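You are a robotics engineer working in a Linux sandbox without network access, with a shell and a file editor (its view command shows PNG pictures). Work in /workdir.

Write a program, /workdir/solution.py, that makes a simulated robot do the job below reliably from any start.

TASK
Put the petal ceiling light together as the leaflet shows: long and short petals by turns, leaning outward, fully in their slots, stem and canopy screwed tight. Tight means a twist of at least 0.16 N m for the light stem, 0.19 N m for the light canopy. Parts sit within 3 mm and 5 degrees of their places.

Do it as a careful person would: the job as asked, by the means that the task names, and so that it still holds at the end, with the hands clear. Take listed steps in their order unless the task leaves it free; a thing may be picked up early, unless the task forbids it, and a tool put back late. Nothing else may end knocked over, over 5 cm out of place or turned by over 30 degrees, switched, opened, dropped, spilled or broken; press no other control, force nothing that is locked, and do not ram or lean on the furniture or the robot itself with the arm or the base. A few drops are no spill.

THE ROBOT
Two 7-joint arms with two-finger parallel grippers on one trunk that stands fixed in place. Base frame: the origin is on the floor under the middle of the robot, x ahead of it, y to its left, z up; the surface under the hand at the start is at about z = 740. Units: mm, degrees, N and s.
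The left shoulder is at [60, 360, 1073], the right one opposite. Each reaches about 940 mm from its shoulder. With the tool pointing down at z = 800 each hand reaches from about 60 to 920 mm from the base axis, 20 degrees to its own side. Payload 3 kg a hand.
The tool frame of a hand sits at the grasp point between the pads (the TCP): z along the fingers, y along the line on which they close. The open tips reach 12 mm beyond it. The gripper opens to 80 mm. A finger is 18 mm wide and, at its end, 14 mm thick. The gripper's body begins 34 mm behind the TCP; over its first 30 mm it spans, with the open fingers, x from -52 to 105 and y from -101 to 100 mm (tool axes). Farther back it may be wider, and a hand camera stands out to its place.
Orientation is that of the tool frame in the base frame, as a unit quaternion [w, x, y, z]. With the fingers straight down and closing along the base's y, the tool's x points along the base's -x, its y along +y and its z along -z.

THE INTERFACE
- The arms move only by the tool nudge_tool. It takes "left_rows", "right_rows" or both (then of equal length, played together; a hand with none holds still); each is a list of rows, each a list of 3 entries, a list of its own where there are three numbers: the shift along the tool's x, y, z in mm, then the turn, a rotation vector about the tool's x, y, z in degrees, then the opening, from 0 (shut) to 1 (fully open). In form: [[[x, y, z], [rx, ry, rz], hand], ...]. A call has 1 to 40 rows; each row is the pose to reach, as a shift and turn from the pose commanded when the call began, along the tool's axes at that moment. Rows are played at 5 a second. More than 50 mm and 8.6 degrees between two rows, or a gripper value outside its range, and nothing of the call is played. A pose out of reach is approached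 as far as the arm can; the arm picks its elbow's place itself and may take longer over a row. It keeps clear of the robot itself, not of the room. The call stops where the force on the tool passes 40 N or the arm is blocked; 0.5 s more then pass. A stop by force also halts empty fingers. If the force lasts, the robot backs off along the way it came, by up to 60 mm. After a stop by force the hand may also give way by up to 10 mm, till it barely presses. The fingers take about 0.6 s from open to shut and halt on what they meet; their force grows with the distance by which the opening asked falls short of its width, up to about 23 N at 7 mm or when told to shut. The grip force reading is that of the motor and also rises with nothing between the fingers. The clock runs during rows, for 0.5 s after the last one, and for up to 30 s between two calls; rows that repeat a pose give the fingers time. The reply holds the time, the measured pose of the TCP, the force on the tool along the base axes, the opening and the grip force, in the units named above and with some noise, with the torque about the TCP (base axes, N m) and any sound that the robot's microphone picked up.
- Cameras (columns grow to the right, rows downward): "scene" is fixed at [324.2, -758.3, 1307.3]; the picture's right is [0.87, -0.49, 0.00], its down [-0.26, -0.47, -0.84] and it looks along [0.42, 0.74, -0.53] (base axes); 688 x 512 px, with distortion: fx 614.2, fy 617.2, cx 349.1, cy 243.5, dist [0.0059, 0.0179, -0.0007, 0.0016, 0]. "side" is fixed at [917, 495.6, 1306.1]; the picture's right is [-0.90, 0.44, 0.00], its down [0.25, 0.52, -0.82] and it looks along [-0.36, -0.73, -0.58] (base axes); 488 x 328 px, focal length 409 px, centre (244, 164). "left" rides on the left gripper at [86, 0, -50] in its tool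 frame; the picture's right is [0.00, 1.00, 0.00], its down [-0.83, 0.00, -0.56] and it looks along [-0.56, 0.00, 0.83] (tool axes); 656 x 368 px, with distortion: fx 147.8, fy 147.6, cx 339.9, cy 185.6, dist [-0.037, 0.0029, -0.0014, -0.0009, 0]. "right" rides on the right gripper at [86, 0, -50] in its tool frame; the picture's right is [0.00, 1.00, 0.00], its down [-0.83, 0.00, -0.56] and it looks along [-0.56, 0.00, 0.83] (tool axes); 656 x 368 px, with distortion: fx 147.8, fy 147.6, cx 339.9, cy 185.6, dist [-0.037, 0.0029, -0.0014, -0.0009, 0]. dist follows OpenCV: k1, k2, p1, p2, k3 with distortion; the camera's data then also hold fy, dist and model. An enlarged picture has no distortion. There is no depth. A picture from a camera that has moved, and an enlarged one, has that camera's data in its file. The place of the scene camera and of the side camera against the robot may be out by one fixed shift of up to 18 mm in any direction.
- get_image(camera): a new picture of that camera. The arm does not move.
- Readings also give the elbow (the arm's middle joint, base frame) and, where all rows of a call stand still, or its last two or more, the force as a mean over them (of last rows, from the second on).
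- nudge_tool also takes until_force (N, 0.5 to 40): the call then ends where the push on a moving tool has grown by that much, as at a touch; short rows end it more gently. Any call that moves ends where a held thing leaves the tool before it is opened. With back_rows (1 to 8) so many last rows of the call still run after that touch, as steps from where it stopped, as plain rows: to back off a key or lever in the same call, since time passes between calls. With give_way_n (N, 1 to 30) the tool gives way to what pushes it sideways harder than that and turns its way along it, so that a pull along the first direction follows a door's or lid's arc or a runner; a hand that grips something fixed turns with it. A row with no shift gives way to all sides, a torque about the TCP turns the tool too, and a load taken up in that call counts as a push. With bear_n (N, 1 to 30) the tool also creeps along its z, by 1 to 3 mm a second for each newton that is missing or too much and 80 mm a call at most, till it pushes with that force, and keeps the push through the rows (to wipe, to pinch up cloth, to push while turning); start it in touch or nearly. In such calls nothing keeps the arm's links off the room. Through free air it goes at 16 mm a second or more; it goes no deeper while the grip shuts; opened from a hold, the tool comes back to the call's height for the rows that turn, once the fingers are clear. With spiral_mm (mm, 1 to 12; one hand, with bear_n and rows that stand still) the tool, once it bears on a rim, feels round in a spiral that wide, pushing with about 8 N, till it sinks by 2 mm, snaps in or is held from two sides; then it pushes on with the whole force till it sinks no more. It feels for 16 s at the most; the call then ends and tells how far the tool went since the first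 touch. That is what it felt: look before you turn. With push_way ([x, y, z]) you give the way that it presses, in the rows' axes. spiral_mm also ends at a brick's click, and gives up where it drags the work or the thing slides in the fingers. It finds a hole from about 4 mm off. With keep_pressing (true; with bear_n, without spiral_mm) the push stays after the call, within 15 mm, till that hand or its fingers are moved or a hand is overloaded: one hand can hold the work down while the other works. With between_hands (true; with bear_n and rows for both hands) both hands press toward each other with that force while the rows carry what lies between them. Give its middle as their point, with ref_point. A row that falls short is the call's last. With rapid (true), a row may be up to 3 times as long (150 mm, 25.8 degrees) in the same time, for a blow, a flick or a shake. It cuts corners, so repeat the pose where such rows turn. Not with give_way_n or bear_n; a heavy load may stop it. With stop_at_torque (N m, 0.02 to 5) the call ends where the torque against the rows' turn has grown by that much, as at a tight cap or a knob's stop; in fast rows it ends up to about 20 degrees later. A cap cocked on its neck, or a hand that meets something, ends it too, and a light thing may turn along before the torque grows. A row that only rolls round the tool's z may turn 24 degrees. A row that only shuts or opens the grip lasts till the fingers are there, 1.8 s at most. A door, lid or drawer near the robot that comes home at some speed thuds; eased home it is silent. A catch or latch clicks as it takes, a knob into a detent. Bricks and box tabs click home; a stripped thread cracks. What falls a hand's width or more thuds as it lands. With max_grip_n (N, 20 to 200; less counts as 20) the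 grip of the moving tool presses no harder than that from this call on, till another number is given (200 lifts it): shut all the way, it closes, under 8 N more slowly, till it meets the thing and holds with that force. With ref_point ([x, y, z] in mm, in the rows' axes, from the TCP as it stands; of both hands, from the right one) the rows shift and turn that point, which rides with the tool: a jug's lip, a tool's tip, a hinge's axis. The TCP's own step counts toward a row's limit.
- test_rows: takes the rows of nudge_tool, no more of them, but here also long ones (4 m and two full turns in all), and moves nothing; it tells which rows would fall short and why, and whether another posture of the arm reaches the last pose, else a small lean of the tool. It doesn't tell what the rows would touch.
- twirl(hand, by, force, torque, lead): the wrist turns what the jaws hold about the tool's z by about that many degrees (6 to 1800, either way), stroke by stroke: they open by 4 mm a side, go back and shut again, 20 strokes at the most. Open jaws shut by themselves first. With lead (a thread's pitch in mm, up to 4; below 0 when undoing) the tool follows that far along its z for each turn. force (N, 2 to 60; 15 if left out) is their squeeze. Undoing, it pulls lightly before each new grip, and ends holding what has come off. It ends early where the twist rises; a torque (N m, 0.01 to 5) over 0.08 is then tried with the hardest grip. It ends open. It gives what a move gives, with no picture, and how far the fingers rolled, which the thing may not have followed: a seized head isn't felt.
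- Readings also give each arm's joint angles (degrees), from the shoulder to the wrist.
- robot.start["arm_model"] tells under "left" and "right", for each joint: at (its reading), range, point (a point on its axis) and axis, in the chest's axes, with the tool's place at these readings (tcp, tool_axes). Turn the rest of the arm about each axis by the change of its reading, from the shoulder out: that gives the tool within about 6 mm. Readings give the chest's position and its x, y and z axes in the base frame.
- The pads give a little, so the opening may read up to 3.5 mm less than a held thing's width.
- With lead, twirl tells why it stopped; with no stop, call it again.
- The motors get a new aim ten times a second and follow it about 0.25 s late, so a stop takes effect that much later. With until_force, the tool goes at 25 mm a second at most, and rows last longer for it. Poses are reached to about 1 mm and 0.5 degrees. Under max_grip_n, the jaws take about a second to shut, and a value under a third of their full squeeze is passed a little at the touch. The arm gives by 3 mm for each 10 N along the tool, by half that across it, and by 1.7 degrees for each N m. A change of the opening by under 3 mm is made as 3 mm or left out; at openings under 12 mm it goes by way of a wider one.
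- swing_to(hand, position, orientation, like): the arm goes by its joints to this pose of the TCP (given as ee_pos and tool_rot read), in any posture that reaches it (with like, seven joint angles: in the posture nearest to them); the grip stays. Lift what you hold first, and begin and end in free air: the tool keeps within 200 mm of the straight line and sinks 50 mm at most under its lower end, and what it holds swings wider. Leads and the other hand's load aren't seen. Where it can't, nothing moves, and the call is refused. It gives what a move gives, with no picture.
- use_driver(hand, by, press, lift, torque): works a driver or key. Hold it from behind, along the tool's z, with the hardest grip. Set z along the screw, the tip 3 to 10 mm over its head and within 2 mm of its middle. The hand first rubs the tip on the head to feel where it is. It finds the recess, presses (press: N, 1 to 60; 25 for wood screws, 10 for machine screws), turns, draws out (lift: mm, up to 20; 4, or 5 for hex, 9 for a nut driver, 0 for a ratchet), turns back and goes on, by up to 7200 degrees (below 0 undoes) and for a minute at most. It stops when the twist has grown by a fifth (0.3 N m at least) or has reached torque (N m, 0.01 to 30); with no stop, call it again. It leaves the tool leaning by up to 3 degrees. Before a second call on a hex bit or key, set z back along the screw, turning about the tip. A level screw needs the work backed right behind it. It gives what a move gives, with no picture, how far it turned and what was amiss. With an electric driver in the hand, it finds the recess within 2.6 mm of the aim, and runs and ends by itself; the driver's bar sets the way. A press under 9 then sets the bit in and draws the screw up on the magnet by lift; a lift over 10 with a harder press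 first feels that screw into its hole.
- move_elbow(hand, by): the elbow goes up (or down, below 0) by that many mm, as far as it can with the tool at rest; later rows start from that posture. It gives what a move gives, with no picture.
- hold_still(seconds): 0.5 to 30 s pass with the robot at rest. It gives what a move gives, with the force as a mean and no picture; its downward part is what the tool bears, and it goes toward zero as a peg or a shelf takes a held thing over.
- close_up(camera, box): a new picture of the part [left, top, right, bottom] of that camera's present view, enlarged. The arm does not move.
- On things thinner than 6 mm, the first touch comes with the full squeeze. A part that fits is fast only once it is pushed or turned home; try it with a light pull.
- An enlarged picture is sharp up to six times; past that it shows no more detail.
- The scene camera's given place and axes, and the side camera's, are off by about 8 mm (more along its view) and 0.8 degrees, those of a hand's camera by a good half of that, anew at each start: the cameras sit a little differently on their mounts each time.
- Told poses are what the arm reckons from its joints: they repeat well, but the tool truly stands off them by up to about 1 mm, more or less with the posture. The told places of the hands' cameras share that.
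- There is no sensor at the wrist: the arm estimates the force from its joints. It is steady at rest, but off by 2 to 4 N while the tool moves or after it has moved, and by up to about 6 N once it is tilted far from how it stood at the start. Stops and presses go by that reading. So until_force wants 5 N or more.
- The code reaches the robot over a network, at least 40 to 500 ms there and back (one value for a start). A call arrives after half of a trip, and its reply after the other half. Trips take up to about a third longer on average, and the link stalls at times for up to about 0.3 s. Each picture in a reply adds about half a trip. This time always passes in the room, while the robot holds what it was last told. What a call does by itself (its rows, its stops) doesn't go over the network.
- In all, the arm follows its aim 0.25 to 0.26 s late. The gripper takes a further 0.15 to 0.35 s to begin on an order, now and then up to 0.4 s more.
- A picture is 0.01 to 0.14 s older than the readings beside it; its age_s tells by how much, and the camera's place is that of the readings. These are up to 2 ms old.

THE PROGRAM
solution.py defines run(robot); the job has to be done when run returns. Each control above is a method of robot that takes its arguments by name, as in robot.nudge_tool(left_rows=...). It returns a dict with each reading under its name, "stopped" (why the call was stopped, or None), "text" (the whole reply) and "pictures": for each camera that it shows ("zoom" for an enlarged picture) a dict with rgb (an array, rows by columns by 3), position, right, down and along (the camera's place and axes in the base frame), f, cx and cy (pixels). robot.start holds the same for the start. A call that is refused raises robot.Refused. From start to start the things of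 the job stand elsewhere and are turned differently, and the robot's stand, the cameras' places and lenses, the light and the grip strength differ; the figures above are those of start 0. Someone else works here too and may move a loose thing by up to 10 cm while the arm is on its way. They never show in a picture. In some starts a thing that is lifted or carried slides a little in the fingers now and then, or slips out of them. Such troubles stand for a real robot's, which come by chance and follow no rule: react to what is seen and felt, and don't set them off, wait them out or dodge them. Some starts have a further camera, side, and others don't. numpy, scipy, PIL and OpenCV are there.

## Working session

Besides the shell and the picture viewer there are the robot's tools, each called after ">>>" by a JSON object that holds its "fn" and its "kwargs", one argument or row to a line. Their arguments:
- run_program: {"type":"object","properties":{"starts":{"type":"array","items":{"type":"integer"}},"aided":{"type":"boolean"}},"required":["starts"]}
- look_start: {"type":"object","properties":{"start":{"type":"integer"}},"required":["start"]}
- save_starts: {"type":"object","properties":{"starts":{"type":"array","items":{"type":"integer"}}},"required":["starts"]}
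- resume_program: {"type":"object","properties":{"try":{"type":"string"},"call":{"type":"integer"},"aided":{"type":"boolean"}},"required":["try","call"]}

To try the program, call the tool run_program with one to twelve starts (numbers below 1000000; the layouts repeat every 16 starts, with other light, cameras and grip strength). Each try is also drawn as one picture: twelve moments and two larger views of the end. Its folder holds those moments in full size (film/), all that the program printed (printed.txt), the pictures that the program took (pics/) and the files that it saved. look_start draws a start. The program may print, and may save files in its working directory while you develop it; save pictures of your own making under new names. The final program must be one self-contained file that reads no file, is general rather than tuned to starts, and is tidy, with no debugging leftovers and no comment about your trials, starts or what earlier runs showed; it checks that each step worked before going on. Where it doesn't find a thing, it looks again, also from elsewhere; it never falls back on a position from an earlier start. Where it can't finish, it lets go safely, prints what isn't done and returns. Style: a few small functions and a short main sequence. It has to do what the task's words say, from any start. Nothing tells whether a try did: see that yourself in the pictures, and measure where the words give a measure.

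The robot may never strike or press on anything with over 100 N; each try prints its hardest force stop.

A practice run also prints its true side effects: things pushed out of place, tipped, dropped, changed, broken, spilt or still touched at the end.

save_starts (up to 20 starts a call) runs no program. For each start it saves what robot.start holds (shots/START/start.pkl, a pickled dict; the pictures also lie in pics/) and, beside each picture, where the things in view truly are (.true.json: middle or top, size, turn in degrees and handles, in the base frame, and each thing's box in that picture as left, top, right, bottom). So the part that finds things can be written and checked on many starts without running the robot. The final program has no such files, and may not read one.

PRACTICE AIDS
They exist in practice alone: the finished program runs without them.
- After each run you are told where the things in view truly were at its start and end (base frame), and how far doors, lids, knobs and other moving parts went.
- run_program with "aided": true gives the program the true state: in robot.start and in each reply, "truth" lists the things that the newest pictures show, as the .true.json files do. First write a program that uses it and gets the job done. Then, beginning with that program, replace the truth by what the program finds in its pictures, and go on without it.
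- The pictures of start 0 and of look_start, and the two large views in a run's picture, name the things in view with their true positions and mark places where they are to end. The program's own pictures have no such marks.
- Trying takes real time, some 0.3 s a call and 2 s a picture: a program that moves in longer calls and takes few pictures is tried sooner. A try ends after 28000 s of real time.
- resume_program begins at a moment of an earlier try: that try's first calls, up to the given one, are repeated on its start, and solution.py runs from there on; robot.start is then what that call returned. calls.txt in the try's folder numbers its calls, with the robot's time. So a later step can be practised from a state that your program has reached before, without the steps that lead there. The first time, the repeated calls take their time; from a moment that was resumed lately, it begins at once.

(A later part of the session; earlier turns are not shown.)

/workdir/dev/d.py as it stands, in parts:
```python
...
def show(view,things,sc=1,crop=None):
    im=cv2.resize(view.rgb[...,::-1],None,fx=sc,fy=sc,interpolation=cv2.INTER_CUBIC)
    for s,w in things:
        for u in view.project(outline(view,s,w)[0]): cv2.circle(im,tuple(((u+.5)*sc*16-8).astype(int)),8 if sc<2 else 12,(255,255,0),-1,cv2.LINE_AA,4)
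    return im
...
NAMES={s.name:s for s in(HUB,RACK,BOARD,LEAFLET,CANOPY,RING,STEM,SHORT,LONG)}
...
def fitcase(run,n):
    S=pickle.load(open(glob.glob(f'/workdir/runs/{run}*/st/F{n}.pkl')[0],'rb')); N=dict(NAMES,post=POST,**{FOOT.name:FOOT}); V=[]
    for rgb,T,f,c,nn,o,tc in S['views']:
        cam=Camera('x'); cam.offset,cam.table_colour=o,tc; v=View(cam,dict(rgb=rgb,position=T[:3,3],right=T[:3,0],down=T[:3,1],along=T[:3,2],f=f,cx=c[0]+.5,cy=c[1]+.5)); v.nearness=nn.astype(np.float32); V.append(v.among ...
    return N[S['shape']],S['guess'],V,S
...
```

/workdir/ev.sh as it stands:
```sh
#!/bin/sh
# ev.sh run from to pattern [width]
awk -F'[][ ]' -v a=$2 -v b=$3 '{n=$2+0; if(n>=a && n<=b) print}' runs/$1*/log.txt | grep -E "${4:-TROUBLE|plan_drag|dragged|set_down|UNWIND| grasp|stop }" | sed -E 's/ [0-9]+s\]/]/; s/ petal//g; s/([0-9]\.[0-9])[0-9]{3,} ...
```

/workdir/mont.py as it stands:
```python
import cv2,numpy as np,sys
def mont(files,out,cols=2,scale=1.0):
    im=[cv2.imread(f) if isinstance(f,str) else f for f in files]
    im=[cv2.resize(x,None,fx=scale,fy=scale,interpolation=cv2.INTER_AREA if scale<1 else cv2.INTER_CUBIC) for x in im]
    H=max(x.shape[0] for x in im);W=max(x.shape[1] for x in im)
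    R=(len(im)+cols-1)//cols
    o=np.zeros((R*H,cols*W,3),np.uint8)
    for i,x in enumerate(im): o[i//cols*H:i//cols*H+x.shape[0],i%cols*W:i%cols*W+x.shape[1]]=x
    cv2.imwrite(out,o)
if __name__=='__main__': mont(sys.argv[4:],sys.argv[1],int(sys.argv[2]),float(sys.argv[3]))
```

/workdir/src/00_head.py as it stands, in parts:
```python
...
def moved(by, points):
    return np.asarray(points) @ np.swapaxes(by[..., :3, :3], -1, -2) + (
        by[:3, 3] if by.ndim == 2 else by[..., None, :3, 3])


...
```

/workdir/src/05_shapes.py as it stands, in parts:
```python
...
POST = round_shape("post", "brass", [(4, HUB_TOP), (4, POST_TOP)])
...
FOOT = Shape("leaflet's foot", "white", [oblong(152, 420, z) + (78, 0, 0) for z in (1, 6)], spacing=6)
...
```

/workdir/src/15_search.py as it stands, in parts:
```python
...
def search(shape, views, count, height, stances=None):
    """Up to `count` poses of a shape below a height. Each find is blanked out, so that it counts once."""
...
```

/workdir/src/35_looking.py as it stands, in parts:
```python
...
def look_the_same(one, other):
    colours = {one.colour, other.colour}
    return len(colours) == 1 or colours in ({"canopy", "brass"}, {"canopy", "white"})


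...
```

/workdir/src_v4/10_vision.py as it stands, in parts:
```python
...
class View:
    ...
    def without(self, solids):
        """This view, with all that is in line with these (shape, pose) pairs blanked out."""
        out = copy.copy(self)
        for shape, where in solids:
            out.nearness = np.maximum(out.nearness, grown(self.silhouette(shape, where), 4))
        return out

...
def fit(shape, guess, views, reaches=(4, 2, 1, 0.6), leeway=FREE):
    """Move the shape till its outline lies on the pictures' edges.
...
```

```bash
cd /workdir && cat src/10_vision.py; cat src/25_room.py; cat dev/ed.py; cat dev/t31.py; cat dev/t27.py
```

```text
# ---------------------------------------------------------------- pictures and outline fitting

class Camera:
    """What is learnt about a camera: its offset from the told place and the table's colour in it."""

    def __init__(self, name):
        self.name = name
        self.offset, self.learnt = np.eye(4), False
        self.table_colour = np.array([0.11, 0.28])

    def learn_table_colour(self, views):
        """Take the commonest colour in pictures of the table."""
        colours = np.vstack([view.chroma()[::4, ::4, :2].reshape(-1, 2) for view in views])
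        self.table_colour = np.median(colours, 0)
        for width in (0.2, 0.1, 0.05, 0.05, 0.05):
            self.table_colour = colours[length(colours - self.table_colour) < width].mean(0)
        for view in views:
            view.maps.clear()


class View:
    """One undistorted picture. `nearness` is one over the depth of known things in it."""

    def __init__(self, camera, picture):
        self.camera, self.rgb = camera, picture["rgb"]
        self.told = told_pose(picture)
        self.focal = picture["f"]
        self.centre = np.array([picture["cx"], picture["cy"]]) - 0.5
        self.nearness = np.zeros(self.rgb.shape[:2], np.float32)
        self.tone = np.uint16(cv2.GaussianBlur(np.sqrt(self.rgb.astype(np.float32)), (0, 0), 0.6) * 256)
        self.maps = {}

    @property
    def pose(self):
        return self.told @ self.camera.offset

    def depth(self, points):
        return (points - self.pose[:3, 3]) @ self.pose[:3, 2]

    def project(self, points):
        seen = moved(inverse(self.pose), points)
        return seen[..., :2] / np.maximum(seen[..., 2:], 1e-3) * self.focal + self.centre

    def at(self, image, pixels, outside=0):
        """The values of an image at the nearest pixels."""
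        height, width = image.shape[:2]
        u, v = np.moveaxis(np.rint(np.clip(pixels, -1, 1e4)).astype(np.int32), -1, 0)
        values = image[np.clip(v, 0, height - 1), np.clip(u, 0, width - 1)]
        values[(u < 0) | (v < 0) | (u >= width) | (v >= height)] = outside
        return values

    def open_at(self, pixels, depth):
        return (self.at(self.nearness, pixels, 1) * np.maximum(depth - 2, 1) < 1) & (depth > 10)

    def shows(self, points):
        return self.open_at(self.project(points), self.depth(points))

    def silhouette(self, shape, where):
        mask = np.zeros(self.nearness.shape, np.uint8)
        corners = moved(where, shape.vertices)
        if self.depth(corners).min() > 5:
            pixels = np.rint(self.project(corners) * 8).astype(np.int32)
            for face in shape.faces:
                cv2.fillConvexPoly(mask, pixels[face], 1, shift=3)
        return mask

    def among(self, solids):
        """This view, with (shape, pose) pairs that hide what lies behind them."""
        nearness, size = np.zeros_like(self.nearness), self.nearness.shape[::-1]
        for shape, where in solids:
            local = inverse(self.pose) @ where
            vertices = moved(local, shape.vertices)
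            for face, normal in zip(shape.faces, shape.normals @ local[:3, :3].T):
                corners, distance = vertices[face], normal @ vertices[face[0]]
                if distance > -0.5 or corners[:, 2].max() <= 5:
                    continue
                corners = corners if corners[:, 2].min() > 5 else beyond(corners, 5)
                pixels = corners[:, :2] / corners[:, 2:] * self.focal + self.centre
                low = np.maximum(pixels.min(0), 0).astype(int)
                high = np.minimum(pixels.max(0) + 2, size).astype(int)
                if (high > low).all():
                    u, v = ((np.arange(*span) - c) / self.focal for *span, c in zip(low, high, self.centre))
                    mask = np.zeros((len(v), len(u)), np.uint8)
                    cv2.fillConvexPoly(mask, np.rint(pixels - low).astype(np.int32), 1)
                    plane = (normal[0] * u + normal[1] * v[:, None] + normal[2]) / distance
                    patch = nearness[low[1]:high[1], low[0]:high[0]]
                    np.maximum(patch, np.minimum(plane, 1 / corners[:, 2].min()) * mask, out=patch)
        out = copy.copy(self)
        out.nearness = np.maximum(self.nearness, grown(nearness, 2))
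        return out

    def without(self, solids):
        """This view, with all that is in line with these (shape, pose) pairs blanked out."""
        out = copy.copy(self)
        for shape, where in solids:
            out.nearness = np.maximum(out.nearness, grown(self.silhouette(shape, where), 4))
        return out

    def chroma(self):
        """Log red/green, log green/blue and log green."""
        logs = np.log(cv2.GaussianBlur(self.rgb.astype(np.float32), (0, 0), 0.7) + 3)
        return np.dstack([logs[..., 0] - logs[..., 1], logs[..., 1] - logs[..., 2], logs[..., 1]])

    def colour(self, name):
        """How much each pixel looks like a material, from 0 to 255."""
        if name not in self.maps:
            red, yellow, light = np.moveaxis(self.chroma() - np.r_[self.camera.table_colour, 0], -1, 0)
            self.maps[name] = np.uint8(255 * COLOURS[name](red, yellow, light))
        return self.maps[name]


# "gleam" is metal that glares or mirrors the other metal.
COLOURS = {
    "brass": lambda r, y, l: ramp(y - 0.5 * r, 0.36, 0.52) * ramp(r - 0.2 * y, 0.24, 0.14),
    "copper": lambda r, y, l: ramp(r, 0.2, 0.32) * ramp(r - 0.62 * y, 0.04, 0.16) * ramp(y - 0.3 * r, -0.15, -0.03),
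    "wood": lambda r, y, l: ramp(r, 0.04, 0.08) * ramp(r, 0.3, 0.22) * ramp(y, 0.06, 0.13) * ramp(y, 0.62, 0.5),
    "gleam": lambda r, y, l: np.maximum(0.35 * COLOURS["wood"](r, y, l),
                                        0.75 * ramp(r, 0.15, 0.25) * ramp(y, 0.4, 0.55) * ramp(r - 0.62 * y, 0.1, 0)),
    "canopy": lambda *pixel: np.maximum(COLOURS["brass"](*pixel), COLOURS["white"](*pixel)),
    "white": lambda r, y, l: ramp(y, -0.1, -0.18) * ramp(abs(r + 0.07), 0.16, 0.1) * ramp(l, 3.9, 4.3),
    "table": lambda r, y, l: ramp(r, 0.08, 0.04) * ramp(r, -0.15, -0.09) * ramp(y, -0.16, -0.1) * ramp(y, 0.36, 0.26),
}


def told_pose(picture):
    axes = np.array([picture["right"], picture["down"], picture["along"]]).T
    return pose(picture["position"], Rotation.from_matrix(axes).as_matrix())


def beyond(corners, depth):
    """The part of a convex polygon that lies beyond a depth."""
    kept = []
    for a, b in zip(corners, np.roll(corners, -1, 0)):
        if a[2] > depth:
            kept.append(a)
        if (a[2] > depth) != (b[2] > depth):
            kept.append(a + (b - a) * (depth - a[2]) / (b[2] - a[2]))
    return np.array(kept)


def grown(mask, pixels):
    return cv2.dilate(mask, np.ones((2 * pixels + 1,) * 2, np.uint8))


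def outline(view, shape, where):
    """Points of the shape that should show as edges.

    Gives them with their outward normals across the line of sight, and which are on the silhouette.
    """
    eye = moved(inverse(where), view.pose[:3, 3])
    points, along, one, other = np.swapaxes(shape.edges, 0, 1)
    rim = ((points - eye) * one).sum(1) * ((points - eye) * other).sum(1) < 0
    points, normals = points[rim], unit(np.cross(along[rim], points[rim] - eye))
    normals *= np.sign((normals * (one + other)[rim]).sum(1))[:, None]
    just_outside = points + normals * (2.2 * length(points - eye) / view.focal)[:, None]
    rim = view.at(view.silhouette(shape, where), view.project(moved(where, just_outside))) == 0
    marks, along = np.swapaxes(shape.marks[shape.marks[:, 0, 2] < eye[2]], 0, 1)
    points = moved(where, np.vstack([points[rim], marks]))
    normals = np.vstack([normals[rim], unit(np.cross(along, marks - eye))]) @ where[:3, :3].T
    on_rim = np.arange(len(points)) < rim.sum()
    shown = view.shows(points)
    return points[shown], normals[shown], on_rim[shown]


def find_edges(view, shape, where, reach):
    """Search across the outline for the picture's edges.

    Gives points, normals, the way to the edge in mm, the edge's strength (0 to 1) and mm per pixel.
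    """
    points, normals, on_rim = outline(view, shape, where)
    if len(points) == 0:
        return points, normals, np.zeros(0), np.zeros(0), np.zeros(0)
    pixels = view.project(points)
    across = view.project(points + 0.1 * normals) - pixels
    pixel_size = 0.1 / length(across)
    across = unit(across)
    half = int(np.clip(reach / np.median(pixel_size), 2, 40) * 2)
    steps = np.arange(-half - 4, half + 5) * 0.5
    lines = pixels[:, None] + across[:, None] * steps[:, None]
    sideways = (across[:, ::-1] * [1, -1])[:, None]

    def profile(image):
        return sum(cv2.remap(image, (lines + k * sideways).astype(np.float32), None, cv2.INTER_LINEAR,
                             borderMode=cv2.BORDER_REPLICATE) / 765 for k in (-1, 0, 1))

    tone, material = profile(view.tone), profile(view.colour(shape.colour))
    contrast = length(tone[:, 6:-2] - tone[:, 2:-6])
    gleam = profile(view.colour("gleam")) if shape.colour in ("brass", "copper", "canopy") else 0
    likely = (0.1 + 0.9 * np.maximum(material, gleam)[:, :-8]) * (1 - 0.7 * material[:, 8:])
    likely[~on_rim] = 1
    likely *= view.open_at(lines[:, 4:-4], view.depth(points)[:, None] - 3)
    peak = contrast >= ndimage.maximum_filter1d(contrast, 3, axis=1)
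    peak[:, [0, -1]] = False
    score = np.tanh(contrast / 1.5) * likely * peak
    best = np.clip((score * (1 - 0.5 * (steps[4:-4] * 2 / half) ** 2)).argmax(1), 1, 2 * half - 1)
    rows = np.arange(len(best))
    before, top, after = (contrast[rows, best + k] for k in (-1, 0, 1))
    between = np.clip(0.5 * (after - before) / (2 * top - before - after + 1e-6), -0.5, 0.5)
    way = (steps[best + 4] + 0.5 * between) * pixel_size
    return points, normals, way, ramp(score[rows, best], 0.08, 0.4), pixel_size


def motion_rows(points, normals, frame):
    """How far each point moves along its normal for each small shift and turn of a frame."""
    points, normals = moved(inverse(frame), points), normals @ frame[:3, :3]
    return np.c_[normals, np.radians(np.cross(points, normals))]


def robust_step(rows, way, weight, noise, reach, so_far, leeway):
    """Least squares that ignores stray edges and keeps within about `leeway` of the first guess."""
    stiffness = 1 / np.square(leeway)
    step = np.zeros(len(leeway))
    for width in reach * np.array([1, 0.6, 0.4, 0.25, 0.25]):
        trust = weight / noise ** 2 / (1 + ((rows @ step - way) / np.maximum(width, noise)) ** 2) ** 2
        step = np.linalg.solve((rows.T * trust) @ rows + np.diag(stiffness),
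                               (rows.T * trust) @ way - stiffness * so_far)
    return step


SURE = 0.85
FREE = (20, 20, 20, 20, 20, 20)
UPRIGHT = (20, 20, 1, 0.001, 0.001, 20)
LEVEL = (20, 20, 0.05, 0.001, 0.001, 20)
ONE_EYED = (20, 20, 0.4, 1, 1, 20)


def fit(shape, guess, views, reaches=(4, 2, 1, 0.6), leeway=FREE):
    """Move the shape till its outline lies on the pictures' edges.

    Gives its pose and the share of its outline that does. `leeway` holds along the shape's axes;
    if ONE_EYED, along the line of sight, as a single picture tells little about distance.
    """
    about, where, support = shift(*shape.middle), guess, 0.0
    if leeway is ONE_EYED:
        eye = inverse(guess) @ views[0].pose
        about = tool_pose(shape.middle, shape.middle - eye[:3, 3], eye[:3, 0])
    for reach in reaches:
        found = [find_edges(view, shape, where, reach) for view in views]
        if sum(len(edges[0]) for edges in found) < 20:
            return guess, 0.0
        points, normals, way, strength, pixel_size = map(np.concatenate, zip(*found))
        rows = motion_rows(points, normals, where @ about)
        so_far = twist(inverse(guess @ about) @ where @ about)
        step = robust_step(rows, way, strength, 0.1 + pixel_size, reach, so_far, leeway)
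        where = where @ about @ untwist(step) @ inverse(about)
        if shape in ROUND:
            where = where @ turn(z=-twist(inverse(guess) @ where)[5])
        support = np.mean(strength * (abs(rows @ step - way) < 0.25 + 0.9 * pixel_size))
    return where, support


def best_fit(shape, guesses, views, leeway=FREE, enough=SURE):
    """Fit from several guesses, till one has enough support; a later one has to be clearly better."""
    best = fit(shape, guesses[0], views, (2.5, 2, 1.2), leeway)
    for guess in guesses:
        where, support = fit(shape, guess, views, (8, 6, 4, 3, 2, 1.2), leeway)
        if support > best[1] + 0.03:
            best = where, support
        if best[1] > enough:
            break
    return best


def calibrate(camera, hub, views, reaches):
    """Learn the camera's offset from views of the hub from several sides; gives the hub's pose."""
    hub, leeway = shift(z=TABLE - hub[2, 3]) @ hub, (20, 20, 0.001, 0.001, 0.001, 20, 4, 4, 4, 0.5, 0.5, 0.5)
    for reach in reaches:
        found = [find_edges(view, HUB, hub, reach) for view in views]
        rows = np.vstack([np.c_[motion_rows(*edges[:2], hub), -motion_rows(*edges[:2], view.pose)]
                          for view, edges in zip(views, found)])
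        _, _, way, strength, pixel_size = map(np.concatenate, zip(*found))
        so_far = np.r_[np.zeros(6), twist(camera.offset)]
        step = robust_step(rows, way, strength / 30, 0.1 + pixel_size, reach, so_far, leeway)
        hub, camera.offset = hub @ untwist(step[:6]), camera.offset @ untwist(step[6:])
    return hub


# ---------------------------------------------------------------- room for the hands

@functools.lru_cache(50)
def hand_boxes(gap):
    """Low and high corners of the hand's parts; the wider ones get a margin."""
    boxes = np.array(FINGER + PALM, float) + np.outer([0, 0, 0, 0, 3, 4, 4, 4, 4], (-1, 1))[:, None]
    boxes[:len(FINGER), 1] += gap / 2
    return boxes[..., 0], boxes[..., 1]


def hand_room(tool, gap, points, most=25):
    """How far a hand is from the nearest of the points, up to a limit."""
    low, high = hand_boxes(gap)
    x, y, z = tool[:3, :3].T @ points.T - (tool[:3, 3] @ tool[:3, :3])[:, None]
    y = abs(y)
    near = (z < 12 + most) & (y < 106 + most) & (abs(x - 27) < 83 + most)
    near &= (z < most - 31) | ((abs(x) < 11 + most) & (y < gap / 2 + 26 + most))
    local = np.array([x[near], y[near], z[near]])
    return np.maximum(low[..., None] - local, local - high[..., None]).max(1).min(initial=most)


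def hand_height(tools, gap):
    """How far the lowest point of a hand is above the table, for one pose or many."""
    up = tools[..., 2, :3].copy()
    up[..., 1] = -abs(up[..., 1])
    lowest = np.minimum(*(corners * up[..., None, :] for corners in hand_boxes(0))).sum(-1)
    lowest[..., :len(FINGER)] += (up[..., 1] * gap / 2)[..., None]
    return tools[..., 2, 3] + lowest.min(-1) - TABLE


def arm_balls(kinematics, joints):
    """Middles of balls that fill the wrist and the forearm, which bulges to one side, for many postures."""
    tools, points, axes = kinematics.forward(joints)
    elbow, wrist, last = points[:, 3:4], points[:, 4:5], moved(tools, [(0, 0, -207)])
    forearm = wrist + np.linspace(0, 1, 6)[:, None] * (elbow - wrist)
    return np.concatenate([last, forearm, forearm[:, :2] + 62 * axes[:, 5:6]], 1)


def arm_skin(kinematics, joints, tool, gap):
    """Points on a hand and its forearm."""
    ball = ARM_RADIUS * Rotation.random(60, random_state=0).as_matrix()[:, 0]
    links = arm_balls(kinematics, joints[None])[0][:, None] + ball
    return np.vstack([skin_of(hand_solids(tool, gap)), links.reshape(-1, 3)])


def skin_of(solids):
    return np.vstack([np.zeros((0, 3))] + [moved(where, shape.skin) for shape, where in solids])


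class Obstacles:
    """The table and points above it that an arm has to keep clear of."""

    def __init__(self, points):
        self.points, self.tree = points, cKDTree(points, balanced_tree=False)

    def near(self, place, radius):
        return self.points[length(self.points - place) < radius]

    def room_at(self, points, most=25):
        """How far the points are from the nearest obstacle."""
        distances = self.tree.query(points, distance_upper_bound=most)[0]
        return np.minimum(distances, points[..., 2] - TABLE).min(-1, initial=most)

    def depths_about(self, place, top):
        """A function that tells how deep points near a place lie, seen from above, in what is below a height."""
        def cells(points):
            return tuple(np.moveaxis((points - place + 280)[..., :2].astype(int), -1, 0))

        low, free = self.near(place, 275), np.ones((560, 560), bool)
        free[cells(low[low[:, 2] < top])] = False
        depth = ndimage.distance_transform_edt(ndimage.distance_transform_edt(free) < 6) - 5
        return lambda points: np.maximum(depth[cells(points)], 0)

    def roughly_free(self, tools, gaps):
        """Which of many poses leave the inside of the hand empty: a quick first check."""
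        left = (hand_height(tools, gaps) > 0.8).nonzero()[0]
        for (x, y, z, radius), side in itertools.product(FINGER_BALLS + PALM_BALLS, (1, -1)):
            across = side * (y + (z > -34) * gaps[left] / 2)
            middles = (tools[left] @ (x, 0, z, 1) + tools[left, :, 1] * across[:, None])[:, :3]
            left = left[np.isinf(self.tree.query(middles, distance_upper_bound=radius)[0])]
        return left

    def room_for(self, kinematics, joints, tools, gap):
        """How far a hand and its arm are from the nearest obstacle, for many poses."""
        places = tools[:, :3, 3]
        points = self.near(places[0], 320 + length(places - places[0]).max()) if len(tools) else None
        hand = np.minimum([hand_room(tool, gap, points) for tool in tools], hand_height(tools, gap))
        return np.minimum(hand, self.room_at(arm_balls(kinematics, joints), ARM_RADIUS + 25) - ARM_RADIUS)


import re
def sub(f,a,b,cnt=1):
    f='/workdir/'+f; s=open(f).read(); assert a in s,(f,a[:60]); open(f,'w').write(s.replace(a,b) if cnt==0 else s.replace(a,b,cnt))
def fn(f,name,new):
    """replace def name (top-level or method) by new text"""
    f='/workdir/'+f; s=open(f).read(); m=re.search(r'^( *)def '+name+r'\(',s,re.M); assert m,(f,name); ind=m.group(1)
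    e=re.search(r'\n\n+(?= {0,%d}[^ \n])'%len(ind),s[m.start():]); end=m.start()+e.start() if e else len(s.rstrip('\n'))
    if not new.strip(): 
        s=s[:m.start()]+s[end:].lstrip('\n')
    else: s=s[:m.start()]+new.strip('\n')+s[end:]
    open(f,'w').write(s)
_sub,_fn=sub,fn
def _p(f): return f if '/' in f else f'src/{f}.py'
def sub(f,*a): _sub(_p(f),*a)
def fn(f,*a): _fn(_p(f),*a)
import glob,re,collections
R=[]
for f in sorted(glob.glob('/workdir/runs/02[7-9]*/log.txt')+glob.glob('/workdir/runs/03[04-9]*/log.txt')+glob.glob('/workdir/runs/04*/log.txt')):
    L=open(f).read().split('\n'); cur=None; sh=''
    for l in L:
        m=re.search(r'chose \w+ (\w+)',l)
        if m: sh=m[1]; cur=None
        m=re.search(r'^\[(\d+) .* grasp (F?)w(\d+)/(\d+)@(-?\d+) tilt(\d+) c([\d.]+)',l)
        if m and sh in('short','long') and not m[2]:
            w=int(m[3]); cur=dict(run=f.split('/')[-2],n=int(m[1]),sh=sh,kind='edge' if w>20 else 'tabedge' if w==13 else 'tabface' if w==3 else 'face',c=float(m[7]),tilt=int(m[6]),res='ok',desc=l.split('grasp')[1],rot=0,closed=0); R.append(cur)
        elif cur:
            if 'plan_drag' in l and 'None' not in l or 'has been moved' in l or 'lies otherwise' in l: R.remove(cur); cur=None
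            elif 'slipped from' in l: cur['res']='miss'; cur=None
            elif 'is not in the' in l: cur['res']='drop'; cur=None
            elif 'cannot be passed' in l: cur['res']='nopass'; cur=None
            elif 'closed' in l:
                cur['closed']+=1
                if cur['closed']==2: cur=None
S=collections.defaultdict(collections.Counter)
for r in R: S[r['kind'],r['sh'],min(int(r['c']),3)][r['res']]+=1
for k in sorted(S): print(k,dict(S[k]))
for r in R:
    if r['res']!='ok': print(r['run'],r['n'],r['sh'],r['res'],r['desc'])
from d import *
cases=[('030_start135',307,(865,274)),('030_start135',442,(869,274)),('030_start135',528,(861,271)),('030_start133',932,(882,158)),('030_start133',957,(857,182))]
for run,n,xy in cases:
    c=last_state(run,n); th=near(c,*xy); arm=c.arms[1]; rng=np.random.default_rng(0); m=shift(*th.shape.middle); P0=th.pose; r=[]
    for k in range(5):
        th.pose=P0@m@untwist(rng.normal(0,1,6)*(.7,.7,.7,2,2,2)*(k>0))@inverse(m); t=time.time(); cost,g=very_best_grasp(c,arm,th); r.append(f'{cost:.1f} {g and gdesc(g,th.pose)}')
    print(run,n,r,round(time.time()-t),flush=True)
```

```bash
cd /workdir && cp -r src src_v5 && cd dev && python3 t31.py && cd .. && ./ev.sh 034_start157 840 1000 'check|TROUBLE|chose|stock|INSTALL|locate ' 170 | head -60
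```

```text
('edge', 'long', 0) {'ok': 29, 'miss': 1}
('edge', 'long', 1) {'ok': 3}
('edge', 'long', 2) {'miss': 3, 'drop': 1}
('edge', 'long', 3) {'miss': 3}
('edge', 'short', 0) {'ok': 50, 'drop': 2}
('edge', 'short', 1) {'ok': 10}
('edge', 'short', 3) {'miss': 4}
('face', 'long', 0) {'ok': 5}
('face', 'long', 1) {'ok': 1}
('face', 'short', 1) {'ok': 2}
('tabedge', 'long', 0) {'ok': 8}
('tabedge', 'long', 1) {'drop': 2, 'ok': 19}
('tabedge', 'long', 2) {'ok': 1}
('tabedge', 'long', 3) {'miss': 1}
('tabedge', 'short', 0) {'drop': 3, 'ok': 21}
('tabedge', 'short', 1) {'ok': 8, 'nopass': 2}
('tabedge', 'short', 2) {'ok': 5, 'miss': 1}
('tabedge', 'short', 3) {'ok': 1}
('tabface', 'long', 1) {'drop': 1}
('tabface', 'long', 2) {'ok': 1}
('tabface', 'short', 1) {'nopass': 3, 'ok': 1}
('tabface', 'short', 2) {'ok': 1}
027_start65 239 short drop  w13/25@-9 tilt3 c0.0 4.5
027_start65 297 short miss  w32/44@21 tilt9 c3.0 7.7
027_start67 445 short nopass  w3/20@-13 tilt4 c1.7 7.0
027_start67 721 long drop  w13/25@-18 tilt15 c1.5 5.9
027_start69 452 short miss  w36/43@29 tilt9 c3.7 11.7
027_start70 644 long drop  w13/21@-15 tilt0 c1.4 6.1
027_start71 603 long miss  w43/55@43 tilt11 c2.6 7.1
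027_start71 619 long miss  w48/55@70 tilt11 c2.4 7.5
027_start71 739 long miss  w43/55@43 tilt11 c2.6 7.8
027_start71 754 long drop  w48/55@70 tilt11 c2.4 7.4
027_start76 459 short miss  w32/44@21 tilt8 c3.0 7.4
027_start76 475 short drop  w39/51@46 tilt15 c0.3 4.6
027_start76 636 short miss  w32/44@21 tilt9 c3.0 7.3
029_start114 647 long miss  w47/59@58 tilt35 c3.7 9.0
029_start116 265 short drop  w39/51@47 tilt0 c0.3 4.5
029_start120 116 short drop  w13/25@-15 tilt1 c0.5 4.8
029_start127 281 short drop  w13/25@-14 tilt0 c0.0 4.3
030_start131 447 short nopass  w3/20@-13 tilt4 c1.7 7.0
030_start140 673 short nopass  w13/25@-15 tilt9 c1.7 6.7
030_start141 438 short miss  w13/25@-16 tilt0 c2.9 9.9
034_start147 422 short nopass  w3/20@-13 tilt4 c1.7 7.0
034_start149 710 long drop  w3/20@-13 tilt0 c1.7 6.5
034_start151 906 long miss  w43/55@40 tilt29 c3.6 9.0
034_start151 924 long miss  w45/57@49 tilt19 c4.4 9.8
034_start151 943 long miss  w45/57@56 tilt2 c0.7 7.9
034_start151 1133 long miss  w13/25@-16 tilt12 c4.8 9.1
034_start156 568 short nopass  w13/25@-15 tilt8 c1.7 6.7
[845] locate hub [-0.2 -0. 0.5] yaw3.3 s0.84 ('hub-177 ste92 can86', 0.0, [2.7, 1.9, 0.0])
[848] locate hub [0. 0.3 -0. ] yaw3.3 s0.85 ('hub-177 ste85 can86', 0.1, [2.0, -0.1, 0.1])
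[851] locate hub [-0.2 -0.2 -0.5] yaw2.8 s0.89 ('hub-177 ste83 can86', 0.12, [0.8, 0.1, 0.9])
[854] locate hub [0. 0.1 0.5] yaw3.3 s0.89 ('hub-177 ste77 can86', 0.3, [0.5, -2.8, 0.1])
[857] locate hub [-0. 0. -1.] yaw2.3 s0.93 ('hub-178 ste76 can86', 0.15, [0.2, -1.0, 0.2])
[860] locate hub [0. -0. 0.5] yaw2.8 s0.88 ('hub-178 ste76 can86', 0.11, [0.4, 1.7, 0.6])
[863] locate hub [0.2 -0. -0. ] yaw2.8 s0.81 ('hub-178 ste76 can86', 0.03, [1.1, 1.7, 0.9])
[865] INSTALL canopy
[865] chose mount canopy[779 -230 765] right
[871] locate canopy[778 -230 766] [-1. -0.3 1.2 0.2 0. -0. ] s0.88 T[0.3 0.9 -0.1]
[888] locate hub [0.1 -0. -1. ] yaw1.8 s0.95 ('hub-178 ste76 can73', 0.07, [1.9, 0.2, -0.7])
[892] locate hub [0. -0. 0.] yaw1.8 s0.94 ('hub-178 ste76 can73', 0.03, [1.6, 0.0, -0.5])
[908] locate canopy[508 -99 944] [0.2 -0.3 -5.9 0.1 0.1 0. ] s0.80 T[-0.2 1.2 -0.2]
[910] locate hub [0.2 0.1 0.5] yaw2.3 s0.91 ('hub-178 ste89 can90', 0.01, [0.2, 0.9, 1.4])
[918] locate hub [-0.5 -0.1 -0. ] yaw2.3 s0.92 ('hub-178 ste89 can90', 0.0, [-0.4, 5.0, 0.4])
[921] locate hub [0.4 -0.2 -1. ] yaw1.3 s0.89 ('hub-178 ste82 can83', 0.2, [-1.6, 1.8, 8.2])
[924] locate hub [-0. 0.3 1. ] yaw2.3 s0.88 ('hub-178 ste76 can77', 0.34, [-1.0, 1.0, 9.1])
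[927] locate hub [-0.2 -0.2 -0.5] yaw1.8 s0.89 ('hub-178 ste73 can70', 0.38, [-1.8, 1.2, 6.3])
[930] locate hub [0.4 0.6 -1.5] yaw0.3 s0.91 ('hub-179 ste67 can63', 0.61, [0.6, 2.7, 7.9])
[933] locate hub [1.4 -0.6 -3.5] yaw-3.2 s0.83 ('hub177 ste61 can58', 0.48, [3.4, 3.5, 8.5])
[949] locate hub [0.8 2.1 2.5] yaw-0.7 s0.56 ('hub177 ste61 can58', 0.15, [-0.3, 2.7, 0.6])
[949] check short [0.1 -1.6 0.8] 4.5 s0.90
[949] check short [-1.7 -1.3 0.8] 2.7 s0.95
[949] check short [-0.3 -0.7 1.1] 2.7 s0.82
[949] check short [-1.1 -2.1 0.7] 2.1 s0.93
[949] check short [-0.1 -2. 0.7] 3.4 s0.93
[949] check long [-2.8 -1.1 1.1] 3.0 s0.97
[949] check long [-1.8 -2.8 0.7] 4.4 s0.97
[949] check long [-1.1 -1. 0.5] 2.7 s0.80
[949] check long [-0.4 -1. 0.7] 3.2 s0.72
[949] check long [0.5 -1.5 0.4] 3.9 s0.76
[949] INSTALL long
[949] chose move_aside long[585 -101 818] left
[957] locate long[586 -101 818] [0.6 -0.2 -0.8 -0.8 -0.3 -0.9] s0.77 T[0.4 -0.5 0.3]
[958] locate hub [-1.3 -0.4 -2.4] yaw-3.1 s0.62 ('hub177 ste61 can58', 0.36, [-3.5, -0.7, 0.9])
[981] locate long[504 220 757] [6.4 -1.2 -1.6 -6.1 19.6 -3.7] s0.91 T[0.5 -0.3 -0.6]
[981] INSTALL long
[981] chose mount long[530 -170 818] left
[988] locate long[529 -171 817] [1.3 -0.5 -1. 1.4 0. 1.9] s0.85 T[0.7 -0.7 0.8]
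[989] locate hub [0.1 -0. 0.1] yaw-2.9 s0.80 ('hub177 ste61 can58', 0.09, [-1.5, -1.1, 1.5])
[989] INSTALL long
[989] TROUBLE Lost no slot for a long can be reached
```

```bash
cd /workdir && grep -h "  check " runs/03[04]*/log.txt runs/029*/log.txt | awk '{print}' | sed 's/^\[[^]]*\]//' | python3 -c "
import sys,re,numpy as np
R=[]
for l in sys.stdin:
    v=[float(x) for x in re.findall(r'-?\d+\.?\d*(?:e-?\d+)?',l)]
    R.append(v)
R=np.array(R); print(R.shape)
np.set_printoptions(precision=2,suppress=True)
for q in (0,1,5,50,95,99,100): print(q,np.percentile(R,q,axis=0))
G=R[R[:,4]>.6]; print(len(G))
for q in (0,1,5,50,95,99,100): print(q,np.percentile(G,q,axis=0))
"
```

```text
(430, 5)
0 [-2.8  -2.8  -1.4   1.09  0.65]
1 [-2.1  -1.7  -1.1   1.57  0.7 ]
5 [-1.25 -1.3  -0.85  1.84  0.76]
50 [-0.35 -0.2  -0.2   2.3   0.92]
95 [0.5  0.7  0.5  3.14 0.99]
99 [1.   1.34 0.87 3.95 1.  ]
100 [1.4 1.8 1.5 4.5 1. ]
430
0 [-2.8  -2.8  -1.4   1.09  0.65]
1 [-2.1  -1.7  -1.1   1.57  0.7 ]
5 [-1.25 -1.3  -0.85  1.84  0.76]
50 [-0.35 -0.2  -0.2   2.3   0.92]
95 [0.5  0.7  0.5  3.14 0.99]
99 [1.   1.34 0.87 3.95 1.  ]
100 [1.4 1.8 1.5 4.5 1. ]
```

```bash
cd /workdir && ls runs/034_start145/st/ | tr '\n' ' '; echo; ./ev.sh 034_start145 960 1100 'TROUBLE|chose|stock|INSTALL|locate |held|grasp|^\[.*\]    ' 190 | head -40; for r in 151 150 156; do ls runs/034_start$r/st | grep F | tr '\n' ' '; echo; done
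```

```text
1015.pkl 1063.pkl 1112.pkl 1164.pkl 1212.pkl 1263.pkl 1312.pkl 135.pkl 1364.pkl 1413.pkl 1464.pkl 1513.pkl 183.pkl 228.pkl 274.pkl 340.pkl 419.pkl 465.pkl 510.pkl 579.pkl 656.pkl 749.pkl 773.pkl 847.pkl 870.pkl 931.pkl 95.pkl F1021.pkl F1070.pkl F1122.pkl F1170.pkl F1222.pkl F1270.pkl F1322.pkl F1371.pkl F1423.pkl F1471.pkl F1523.pkl F365.pkl F622.pkl F623.pkl F796.pkl F953.pkl F954.pkl T1021.pkl T1070.pkl T1122.pkl T1170.pkl T1222.pkl T1270.pkl T1322.pkl T1371.pkl T1423.pkl T1471.pkl T1523.pkl T889.pkl T958.pkl T976.pkl start.pkl 
[976] TROUBLE Lost the right arm has no clear way
[1015] stock cpu22 hub:1 rack:2 board:1 leaflet:2 ring:1 stem:1 canopy:1 short:5 long:5 clutter 25884
[1015] canopy[768 107 762]
[1015] INSTALL canopy
[1015] chose mount canopy[768 107 762] left
[1021] TROUBLE Lost the canopy is not where it was
[1063] stock cpu11 hub:1 rack:2 board:1 leaflet:2 ring:1 stem:1 canopy:1 short:5 long:5 clutter 27353
[1063] canopy[768 107 762]
[1063] INSTALL canopy
[1063] chose mount canopy[768 107 762] left
[1070] TROUBLE Lost the canopy is not where it was
F110.pkl F1221.pkl F1257.pkl F1292.pkl F275.pkl F276.pkl F279.pkl F455.pkl F456.pkl F592.pkl F596.pkl F785.pkl F786.pkl F791.pkl F792.pkl F806.pkl F807.pkl F94.pkl F947.pkl 
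F1006.pkl F654.pkl F846.pkl F930.pkl F935.pkl F97.pkl 
F1166.pkl F1167.pkl F1171.pkl F166.pkl F513.pkl F581.pkl F807.pkl F888.pkl F896.pkl F897.pkl F935.pkl 
```

```bash
cd /workdir && grep -h "  locate [a-z]* *[a-z]*\[" runs/03[04]*/log.txt runs/029*/log.txt | grep -v "locate hub" | python3 -c "
import sys,re,numpy as np,collections
C=collections.defaultdict(list)
for l in sys.stdin:
    m=re.search(r'locate (\w+).* s([\d.]+)',l); C[m[1]].append(float(m[2]))
for k,v in C.items(): print(k,len(v),np.percentile(v,[0,1,3,10,25,50]).round(2))
"; grep -H "  locate [a-z]* *[a-z]*\[.* s0\.[0-6]" runs/03[04]*/log.txt runs/029*/log.txt | sed 's/ petal//; s/runs\///; s/\/log.txt//; s/  */ /g' | cut -c1-170
```

```text
ring 52 [0.65 0.68 0.71 0.73 0.78 0.84]
short 361 [0.7  0.75 0.8  0.85 0.9  0.95]
long 276 [0.63 0.66 0.7  0.76 0.83 0.9 ]
stem 67 [0.62 0.62 0.62 0.63 0.67 0.72]
canopy 73 [0.56 0.65 0.71 0.76 0.8  0.84]
030_start131:[864 1740s] locate stem[ 719 -438 809] [-1.4 1. -0.3 -0. 0.3 -0. ] s0.66 truth[-0.9 -0.9 0.4]
030_start134:[359 674s] locate hub [-1. -0.6 0. ] yaw0.7 s0.68 
030_start134:[495 910s] locate hub [-0.5 0. 0.2] yaw0.9 s0.67 
030_start134:[789 1540s] locate hub [ 0.1 0.2 -0.1] yaw0.5 s0.67 
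030_start134:[815 1614s] locate stem[ 785 -100 818] [-0.4 0.7 -0.3 0. 0.1 0. ] s0.68 truth[-0.3 -1.8 -0.5]
030_start134:[841 1670s] locate stem[580 -62 809] [-0.9 -1.6 -0.1 0.3 0.3 0. ] s0.68 truth[-0.3 -0.5 -0.1]
030_start134:[875 1936s] locate stem[ 361 -302 866] [-0.9 0.4 -6.5 0.2 0.3 0. ] s0.69 truth[ 0.1 -0.5 -0.5]
030_start134:[975 2242s] locate canopy[ 357 -301 944] [-0.4 -0.2 -5.7 0.1 0.5 0. ] s0.56 truth[-0.5 0.2 0.2]
030_start140:[897 1828s] locate long[671 -14 819] [ 2.4 -0.5 -0. 1.6 2.6 0.5] s0.65 truth[ 0.4 -0.7 -0.6]
030_start140:[898 1828s] locate hub [ 0.1 1.9 -1.8] yaw15.5 s0.52 
030_start140:[1151 2486s] locate stem[672 62 865] [ 0.9 -0.4 -6.7 0.1 -0.4 -0. ] s0.64 truth[-0.1 -1.1 -0.1]
030_start140:[1263 2810s] locate hub [ 0.7 -0.5 1. ] yaw0.8 s0.57 ('hub0 ste48 can31', -0.05, [2.2, 2.2, -2.0])
030_start141:[832 2168s] locate stem[506 -97 865] [ 0.4 0.4 -7.7 -0.1 0. 0. ] s0.66 truth[ 1.8 -1.3 -0.1]
030_start142:[482 1026s] locate hub [0.5 0.2 0.1] yaw21.6 s0.64 
030_start142:[643 1357s] locate hub [0.7 0.9 1.2] yaw22.6 s0.62 
030_start142:[706 1474s] locate hub [-1.7 -0.5 0.7] yaw22.1 s0.67 
030_start142:[857 1841s] locate stem[ 325 -207 751] [-1.9 -0.5 0.4 0.2 -0.1 -0. ] s0.62 truth[ 0.5 -0.9 0.2]
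030_start142:[916 1975s] locate stem[ 322 -215 751] [ 0.8 -1.4 0.5 -0.1 -0.2 -0. ] s0.63 truth[-0.2 -1.1 0.2]
030_start142:[1015 2375s] locate stem[567 -2 866] [-1.1 1. -6.2 -0. 0.1 -0. ] s0.67 truth[ 0.8 -1.3 -1. ]
034_start149:[706 1404s] locate hub [ 0.9 0.9 -1. ] yaw42.5 s0.63 
034_start149:[779 1570s] locate stem[781 -81 817] [ 0.3 0. 0.5 -0.2 -0.2 0. ] s0.62 truth[-1.3 -0.1 0.1]
034_start149:[877 1749s] locate hub [-0.1 -0.1 0.1] yaw43.6 s0.63 
034_start149:[997 2154s] locate stem[ 670 -119 865] [ 0.4 0.4 -7.4 0. -0.1 0. ] s0.67 truth[-1.1 -0.9 0.3]
034_start150:[544 1012s] locate long[ 423 -345 816] [ 0.8 -0.6 -3. -0. 3.5 0.7] s0.65 truth[ 0.2 -1.4 1.8]
034_start150:[545 1012s] locate hub [-0.2 0. 1.1] yaw37.8 s0.65 
034_start150:[860 1711s] locate hub [ 0.3 0.2 -0.1] yaw36.6 s0.64 
034_start150:[887 1776s] locate stem[ 785 -101 817] [ 0.9 0.1 -1.3 -0.1 0.4 -0. ] s0.62 truth[-0.4 -1.4 0.1]
034_start151:[860 1884s] locate hub [-0.2 1.9 1.2] yaw-12.0 s0.62 
034_start151:[894 2005s] locate long[ 439 -185 748] [-0. 0. 0. -0. -0. -0.] s0.68 truth[-0.6 -0.5 0. ]
034_start151:[943 2197s] locate long[ 469 -168 761] [-11.2 -36.3 -6.5 82.1 -35.5 124.9] s0.66 truth[ -4.1 -1.9 -13.5]
034_start151:[1221 2908s] locate hub [-0. -0. -0.4] yaw-14.6 s0.57 
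034_start151:[1243 2962s] locate stem[790 21 817] [-1.1 1.2 1.2 0.2 -0.1 -0. ] s0.63 truth[-0.5 -1.2 -0.1]
034_start156:[181 358s] locate canopy[ 740 -380 758] [ 0.9 -0.3 0.3 0.4 -0.3 0. ] s0.68 truth[ 1.6 -0.7 0.2]
034_start156:[715 1396s] locate long[597 39 817] [ 1.6 -0.7 -2.5 0.2 2.2 0.3] s0.68 truth[ 2. -0.2 1.3]
034_start156:[807 1546s] locate hub [-0.2 -0. 0.1] yaw53.2 s0.59 
034_start156:[885 1673s] locate stem[790 20 817] [ 2.4 -0.8 -0.4 0. 0.1 -0. ] s0.67 truth[-0.5 -0.4 0.1]
034_start156:[1187 2471s] locate stem[670 61 864] [ 1.1 0.6 -7. -0.1 0.1 0. ] s0.66 truth[ 2.4 -0.5 0.6]
034_start157:[949 2240s] locate hub [0.8 2.1 2.5] yaw-0.7 s0.56 ('hub177 ste61 can58', 0.15, [-0.3, 2.7, 0.6])
034_start157:[958 2264s] locate hub [-1.3 -0.4 -2.4] yaw-3.1 s0.62 ('hub177 ste61 can58', 0.36, [-3.5, -0.7, 0.9])
034_start158:[541 1136s] locate hub [-0.1 0.3 -0.2] yaw-14.8 s0.64 
034_start158:[714 1478s] locate hub [-0.1 1.6 1.1] yaw-13.6 s0.65 
034_start158:[781 1610s] locate hub [-0.1 -0.2 0.2] yaw-14.5 s0.55 
034_start158:[870 1990s] locate stem[568 -3 865] [-0.2 1. -7.5 -0.2 0.1 0. ] s0.67 truth[ 0.2 -0. 0.1]
029_start112:[672 1386s] locate long[ 569 -121 819] [ 1.8 0. -0.9 -0.2 2.5 -0.5] s0.69 truth[-1.3 1.1 -0.6]
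029_start112:[673 1386s] locate hub [0.3 0.2 0.3] yaw4.3 s0.63 
029_start112:[680 1416s] locate long[ 721 -271 745] [ 0.9 0.1 0.5 0.1 -0.2 0.2] s0.63 truth[-0.2 0.9 0.7]
029_start114:[555 1026s] locate hub [-0.6 -1.8 -0.9] yaw20.1 s0.66 
029_start114:[741 1455s] locate stem[ 837 -191 817] [ 0.9 0.1 -0.6 0. -0. -0. ] s0.66 truth[-0.6 0. 0.2]
029_start114:[1139 2618s] locate hub [-0.5 -0.2 1. ] yaw11.9 s0.66 ('hub12 ste-166 can26', -0.19, [1.1, -0.9, 1.1])
029_start116:[600 1253s] locate long[ 538 -203 818] [ 1.2 0. -1.2 -0.2 1.9 -0.2] s0.67 truth[-1.3 1.9 0.3]
029_start116:[905 2125s] locate hub [ 1.2 -1.7 -2. ] yaw19.4 s0.66 ('hub93 ste-22 can103', 0.0, [0.4, 2.6, 3.5])
029_start120:[620 1313s] locate hub [-1.2 -2. 2.5] yaw3.4 s0.55 
029_start120:[685 1460s] locate hub [ 2.9 3.5 -2.6] yaw0.8 s0.69 
029_start121:[807 1590s] locate long[623 -66 817] [ 1.5 0.3 -2.1 0.1 2.3 0.2] s0.69 truth[0.8 1.6 1.1]
029_start121:[848 1674s] locate stem[ 400 -279 809] [-0.2 0.4 0.5 -0.2 0.2 -0. ] s0.66 truth[ 0.1 0.2 -0.3]
029_start121:[994 2247s] locate hub [-0.1 0.5 1.5] yaw4.4 s0.67 ('hub3 ste-170 can127', 0.26, [0.7, -1.6, 0.1])
029_start122:[865 1916s] locate hub [-0.3 -0.3 -0.1] yaw17.0 s0.60 
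029_start122:[937 2297s] locate stem[592 -40 865] [ 0.1 -0.2 -7.2 0.3 -0. -0. ] s0.67 truth[-0.3 -2.6 0.1]
029_start123:[278 572s] locate hub [-0.2 -0.5 0.2] yaw25.0 s0.64 
029_start123:[657 1437s] locate hub [ 0. 1.2 -1.4] yaw23.4 s0.63 
029_start123:[859 1801s] locate hub [0.5 1.3 1. ] yaw25.9 s0.69 
029_start123:[906 2031s] locate stem[537 -44 865] [-0.2 0.1 -7.6 -0.1 0.2 0. ] s0.63 truth[-0.3 1.2 0.4]
029_start127:[107 237s] locate ring[676 34 781] [-1.4 -0.5 -0.5 -0.6 0.7 0. ] s0.65 truth[0.2 0.5 0.5]
029_start127:[669 1234s] locate stem[789 -30 816] [-2.3 0.6 -0.4 1.3 -0.4 -0. ] s0.65 truth[1.8 0.2 0.7]
029_start127:[925 1823s] locate stem[ 659 -422 810] [-0.1 -0.1 0.9 -0. -0.2 -0. ] s0.63 truth[ 1.9 0. -1.2]
029_start127:[962 2112s] locate stem[675 33 865] [ 1.7 0.3 -6.7 -0. 0.4 0. ] s0.62 truth[ 2. -0.4 0.3]
```

```bash
cd /workdir/dev && cat > t32.py <<'EOF'
from d import *
def S2(S): 
    N=dict(NAMES,post=POST,**{FOOT.name:FOOT}); return [(N[n],P) for n,P in S['solids']]
for run,n in [('034_start145',1021),('034_start145',1070),('034_start145',1122),('034_start145',1170),('034_start151',947),('034_start150',654),('034_start156',935),('034_start150',935),('034_start150',930),('034_start151',1257),('034_start151',1292)]:
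    shape,guess,V,S=fitcase(run,n)
    if len(V)<2: print(run,n,shape.name,'one view'); continue
    t=time.time(); alike=[s for s in S2(S) if look_the_same(s[0],shape)]
    W=[v.without(alike) for v in V]
    F=search(shape,W,1,170)
    r=[(fit(shape,w,V,(2,1.2))[1].round(2),moved(w,shape.middle).round(),w[:3,2].round(2)) for w in F]
    print(run,n,shape.name,len(V),f'{S["sup"]:.2f}',moved(S['where'],shape.middle).round(),S['where'][:3,2],'->',r,f'{time.time()-t:.1f}s',flush=True)
    if F: cv2.imwrite(f'../v/f{n}.png',np.hstack([cv2.resize(show(v,[(shape,F[0])]),(400,400)) for v in V]))
EOF
python3 t32.py; grep -h "canopy" ../runs/034_start145/printed.txt | tail -3
```

```text
034_start145 1021 canopy 2 0.35 [770. 102. 758.] [-0.59  0.29  0.76] -> [(np.float64(0.78), array([757., 107., 768.]), array([ 0.96, -0.29,  0.  ]))] 3.0s
034_start145 1070 canopy 2 0.37 [768. 107. 763.] [-0.65  0.03  0.76] -> [(np.float64(0.77), array([758., 107., 768.]), array([ 0.96, -0.29,  0.01]))] 2.2s
034_start145 1122 canopy 2 0.22 [769. 106. 763.] [-0.66  0.01  0.75] -> [(np.float64(0.81), array([756., 109., 769.]), array([ 0.95, -0.3 ,  0.  ]))] 2.7s
034_start145 1170 canopy 2 0.33 [769. 106. 763.] [-0.66  0.05  0.75] -> [(np.float64(0.85), array([757., 107., 768.]), array([ 0.96, -0.3 , -0.  ]))] 2.9s
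034_start151 947 long petal 3 0.51 [ 468. -167.  760.] [ 0.42 -0.63  0.66] -> [(np.float64(0.97), array([ 466., -170.,  748.]), array([ 0.23, -0.88, -0.42]))] 1.5s
034_start150 654 long petal 2 0.32 [ 463. -335.  755.] [-0.83 -0.03 -0.56] -> [(np.float64(0.88), array([ 459., -347.,  748.]), array([-0.77, -0.46, -0.44]))] 1.1s
034_start156 935 long petal 2 0.29 [595. -93. 798.] [-0.7  0.4  0.6] -> [(np.float64(0.93), array([615., -92., 749.]), array([-0.77,  0.47, -0.44]))] 1.6s
034_start150 935 stem one view
034_start150 930 stem one view
034_start151 1257 stem one view
034_start151 1292 stem one view
calls 1523 elb35 t3281 cpu584 mem383 [1, 5, 5, 1, 0] ['889:canopy is not in right hand', '958:canopy is not in left hand', '976:right arm has no clear way', '1021:canopy is not where it was', '1070:canopy is not where it was', '1122:canopy is not where it was', '1170:canopy is not where it was', '1222:canopy is not where it was', '1270:canopy is not where it was', '1322:canopy is not where it was', '1371:canopy is not where it was', '1423:canopy is not where it was']
```

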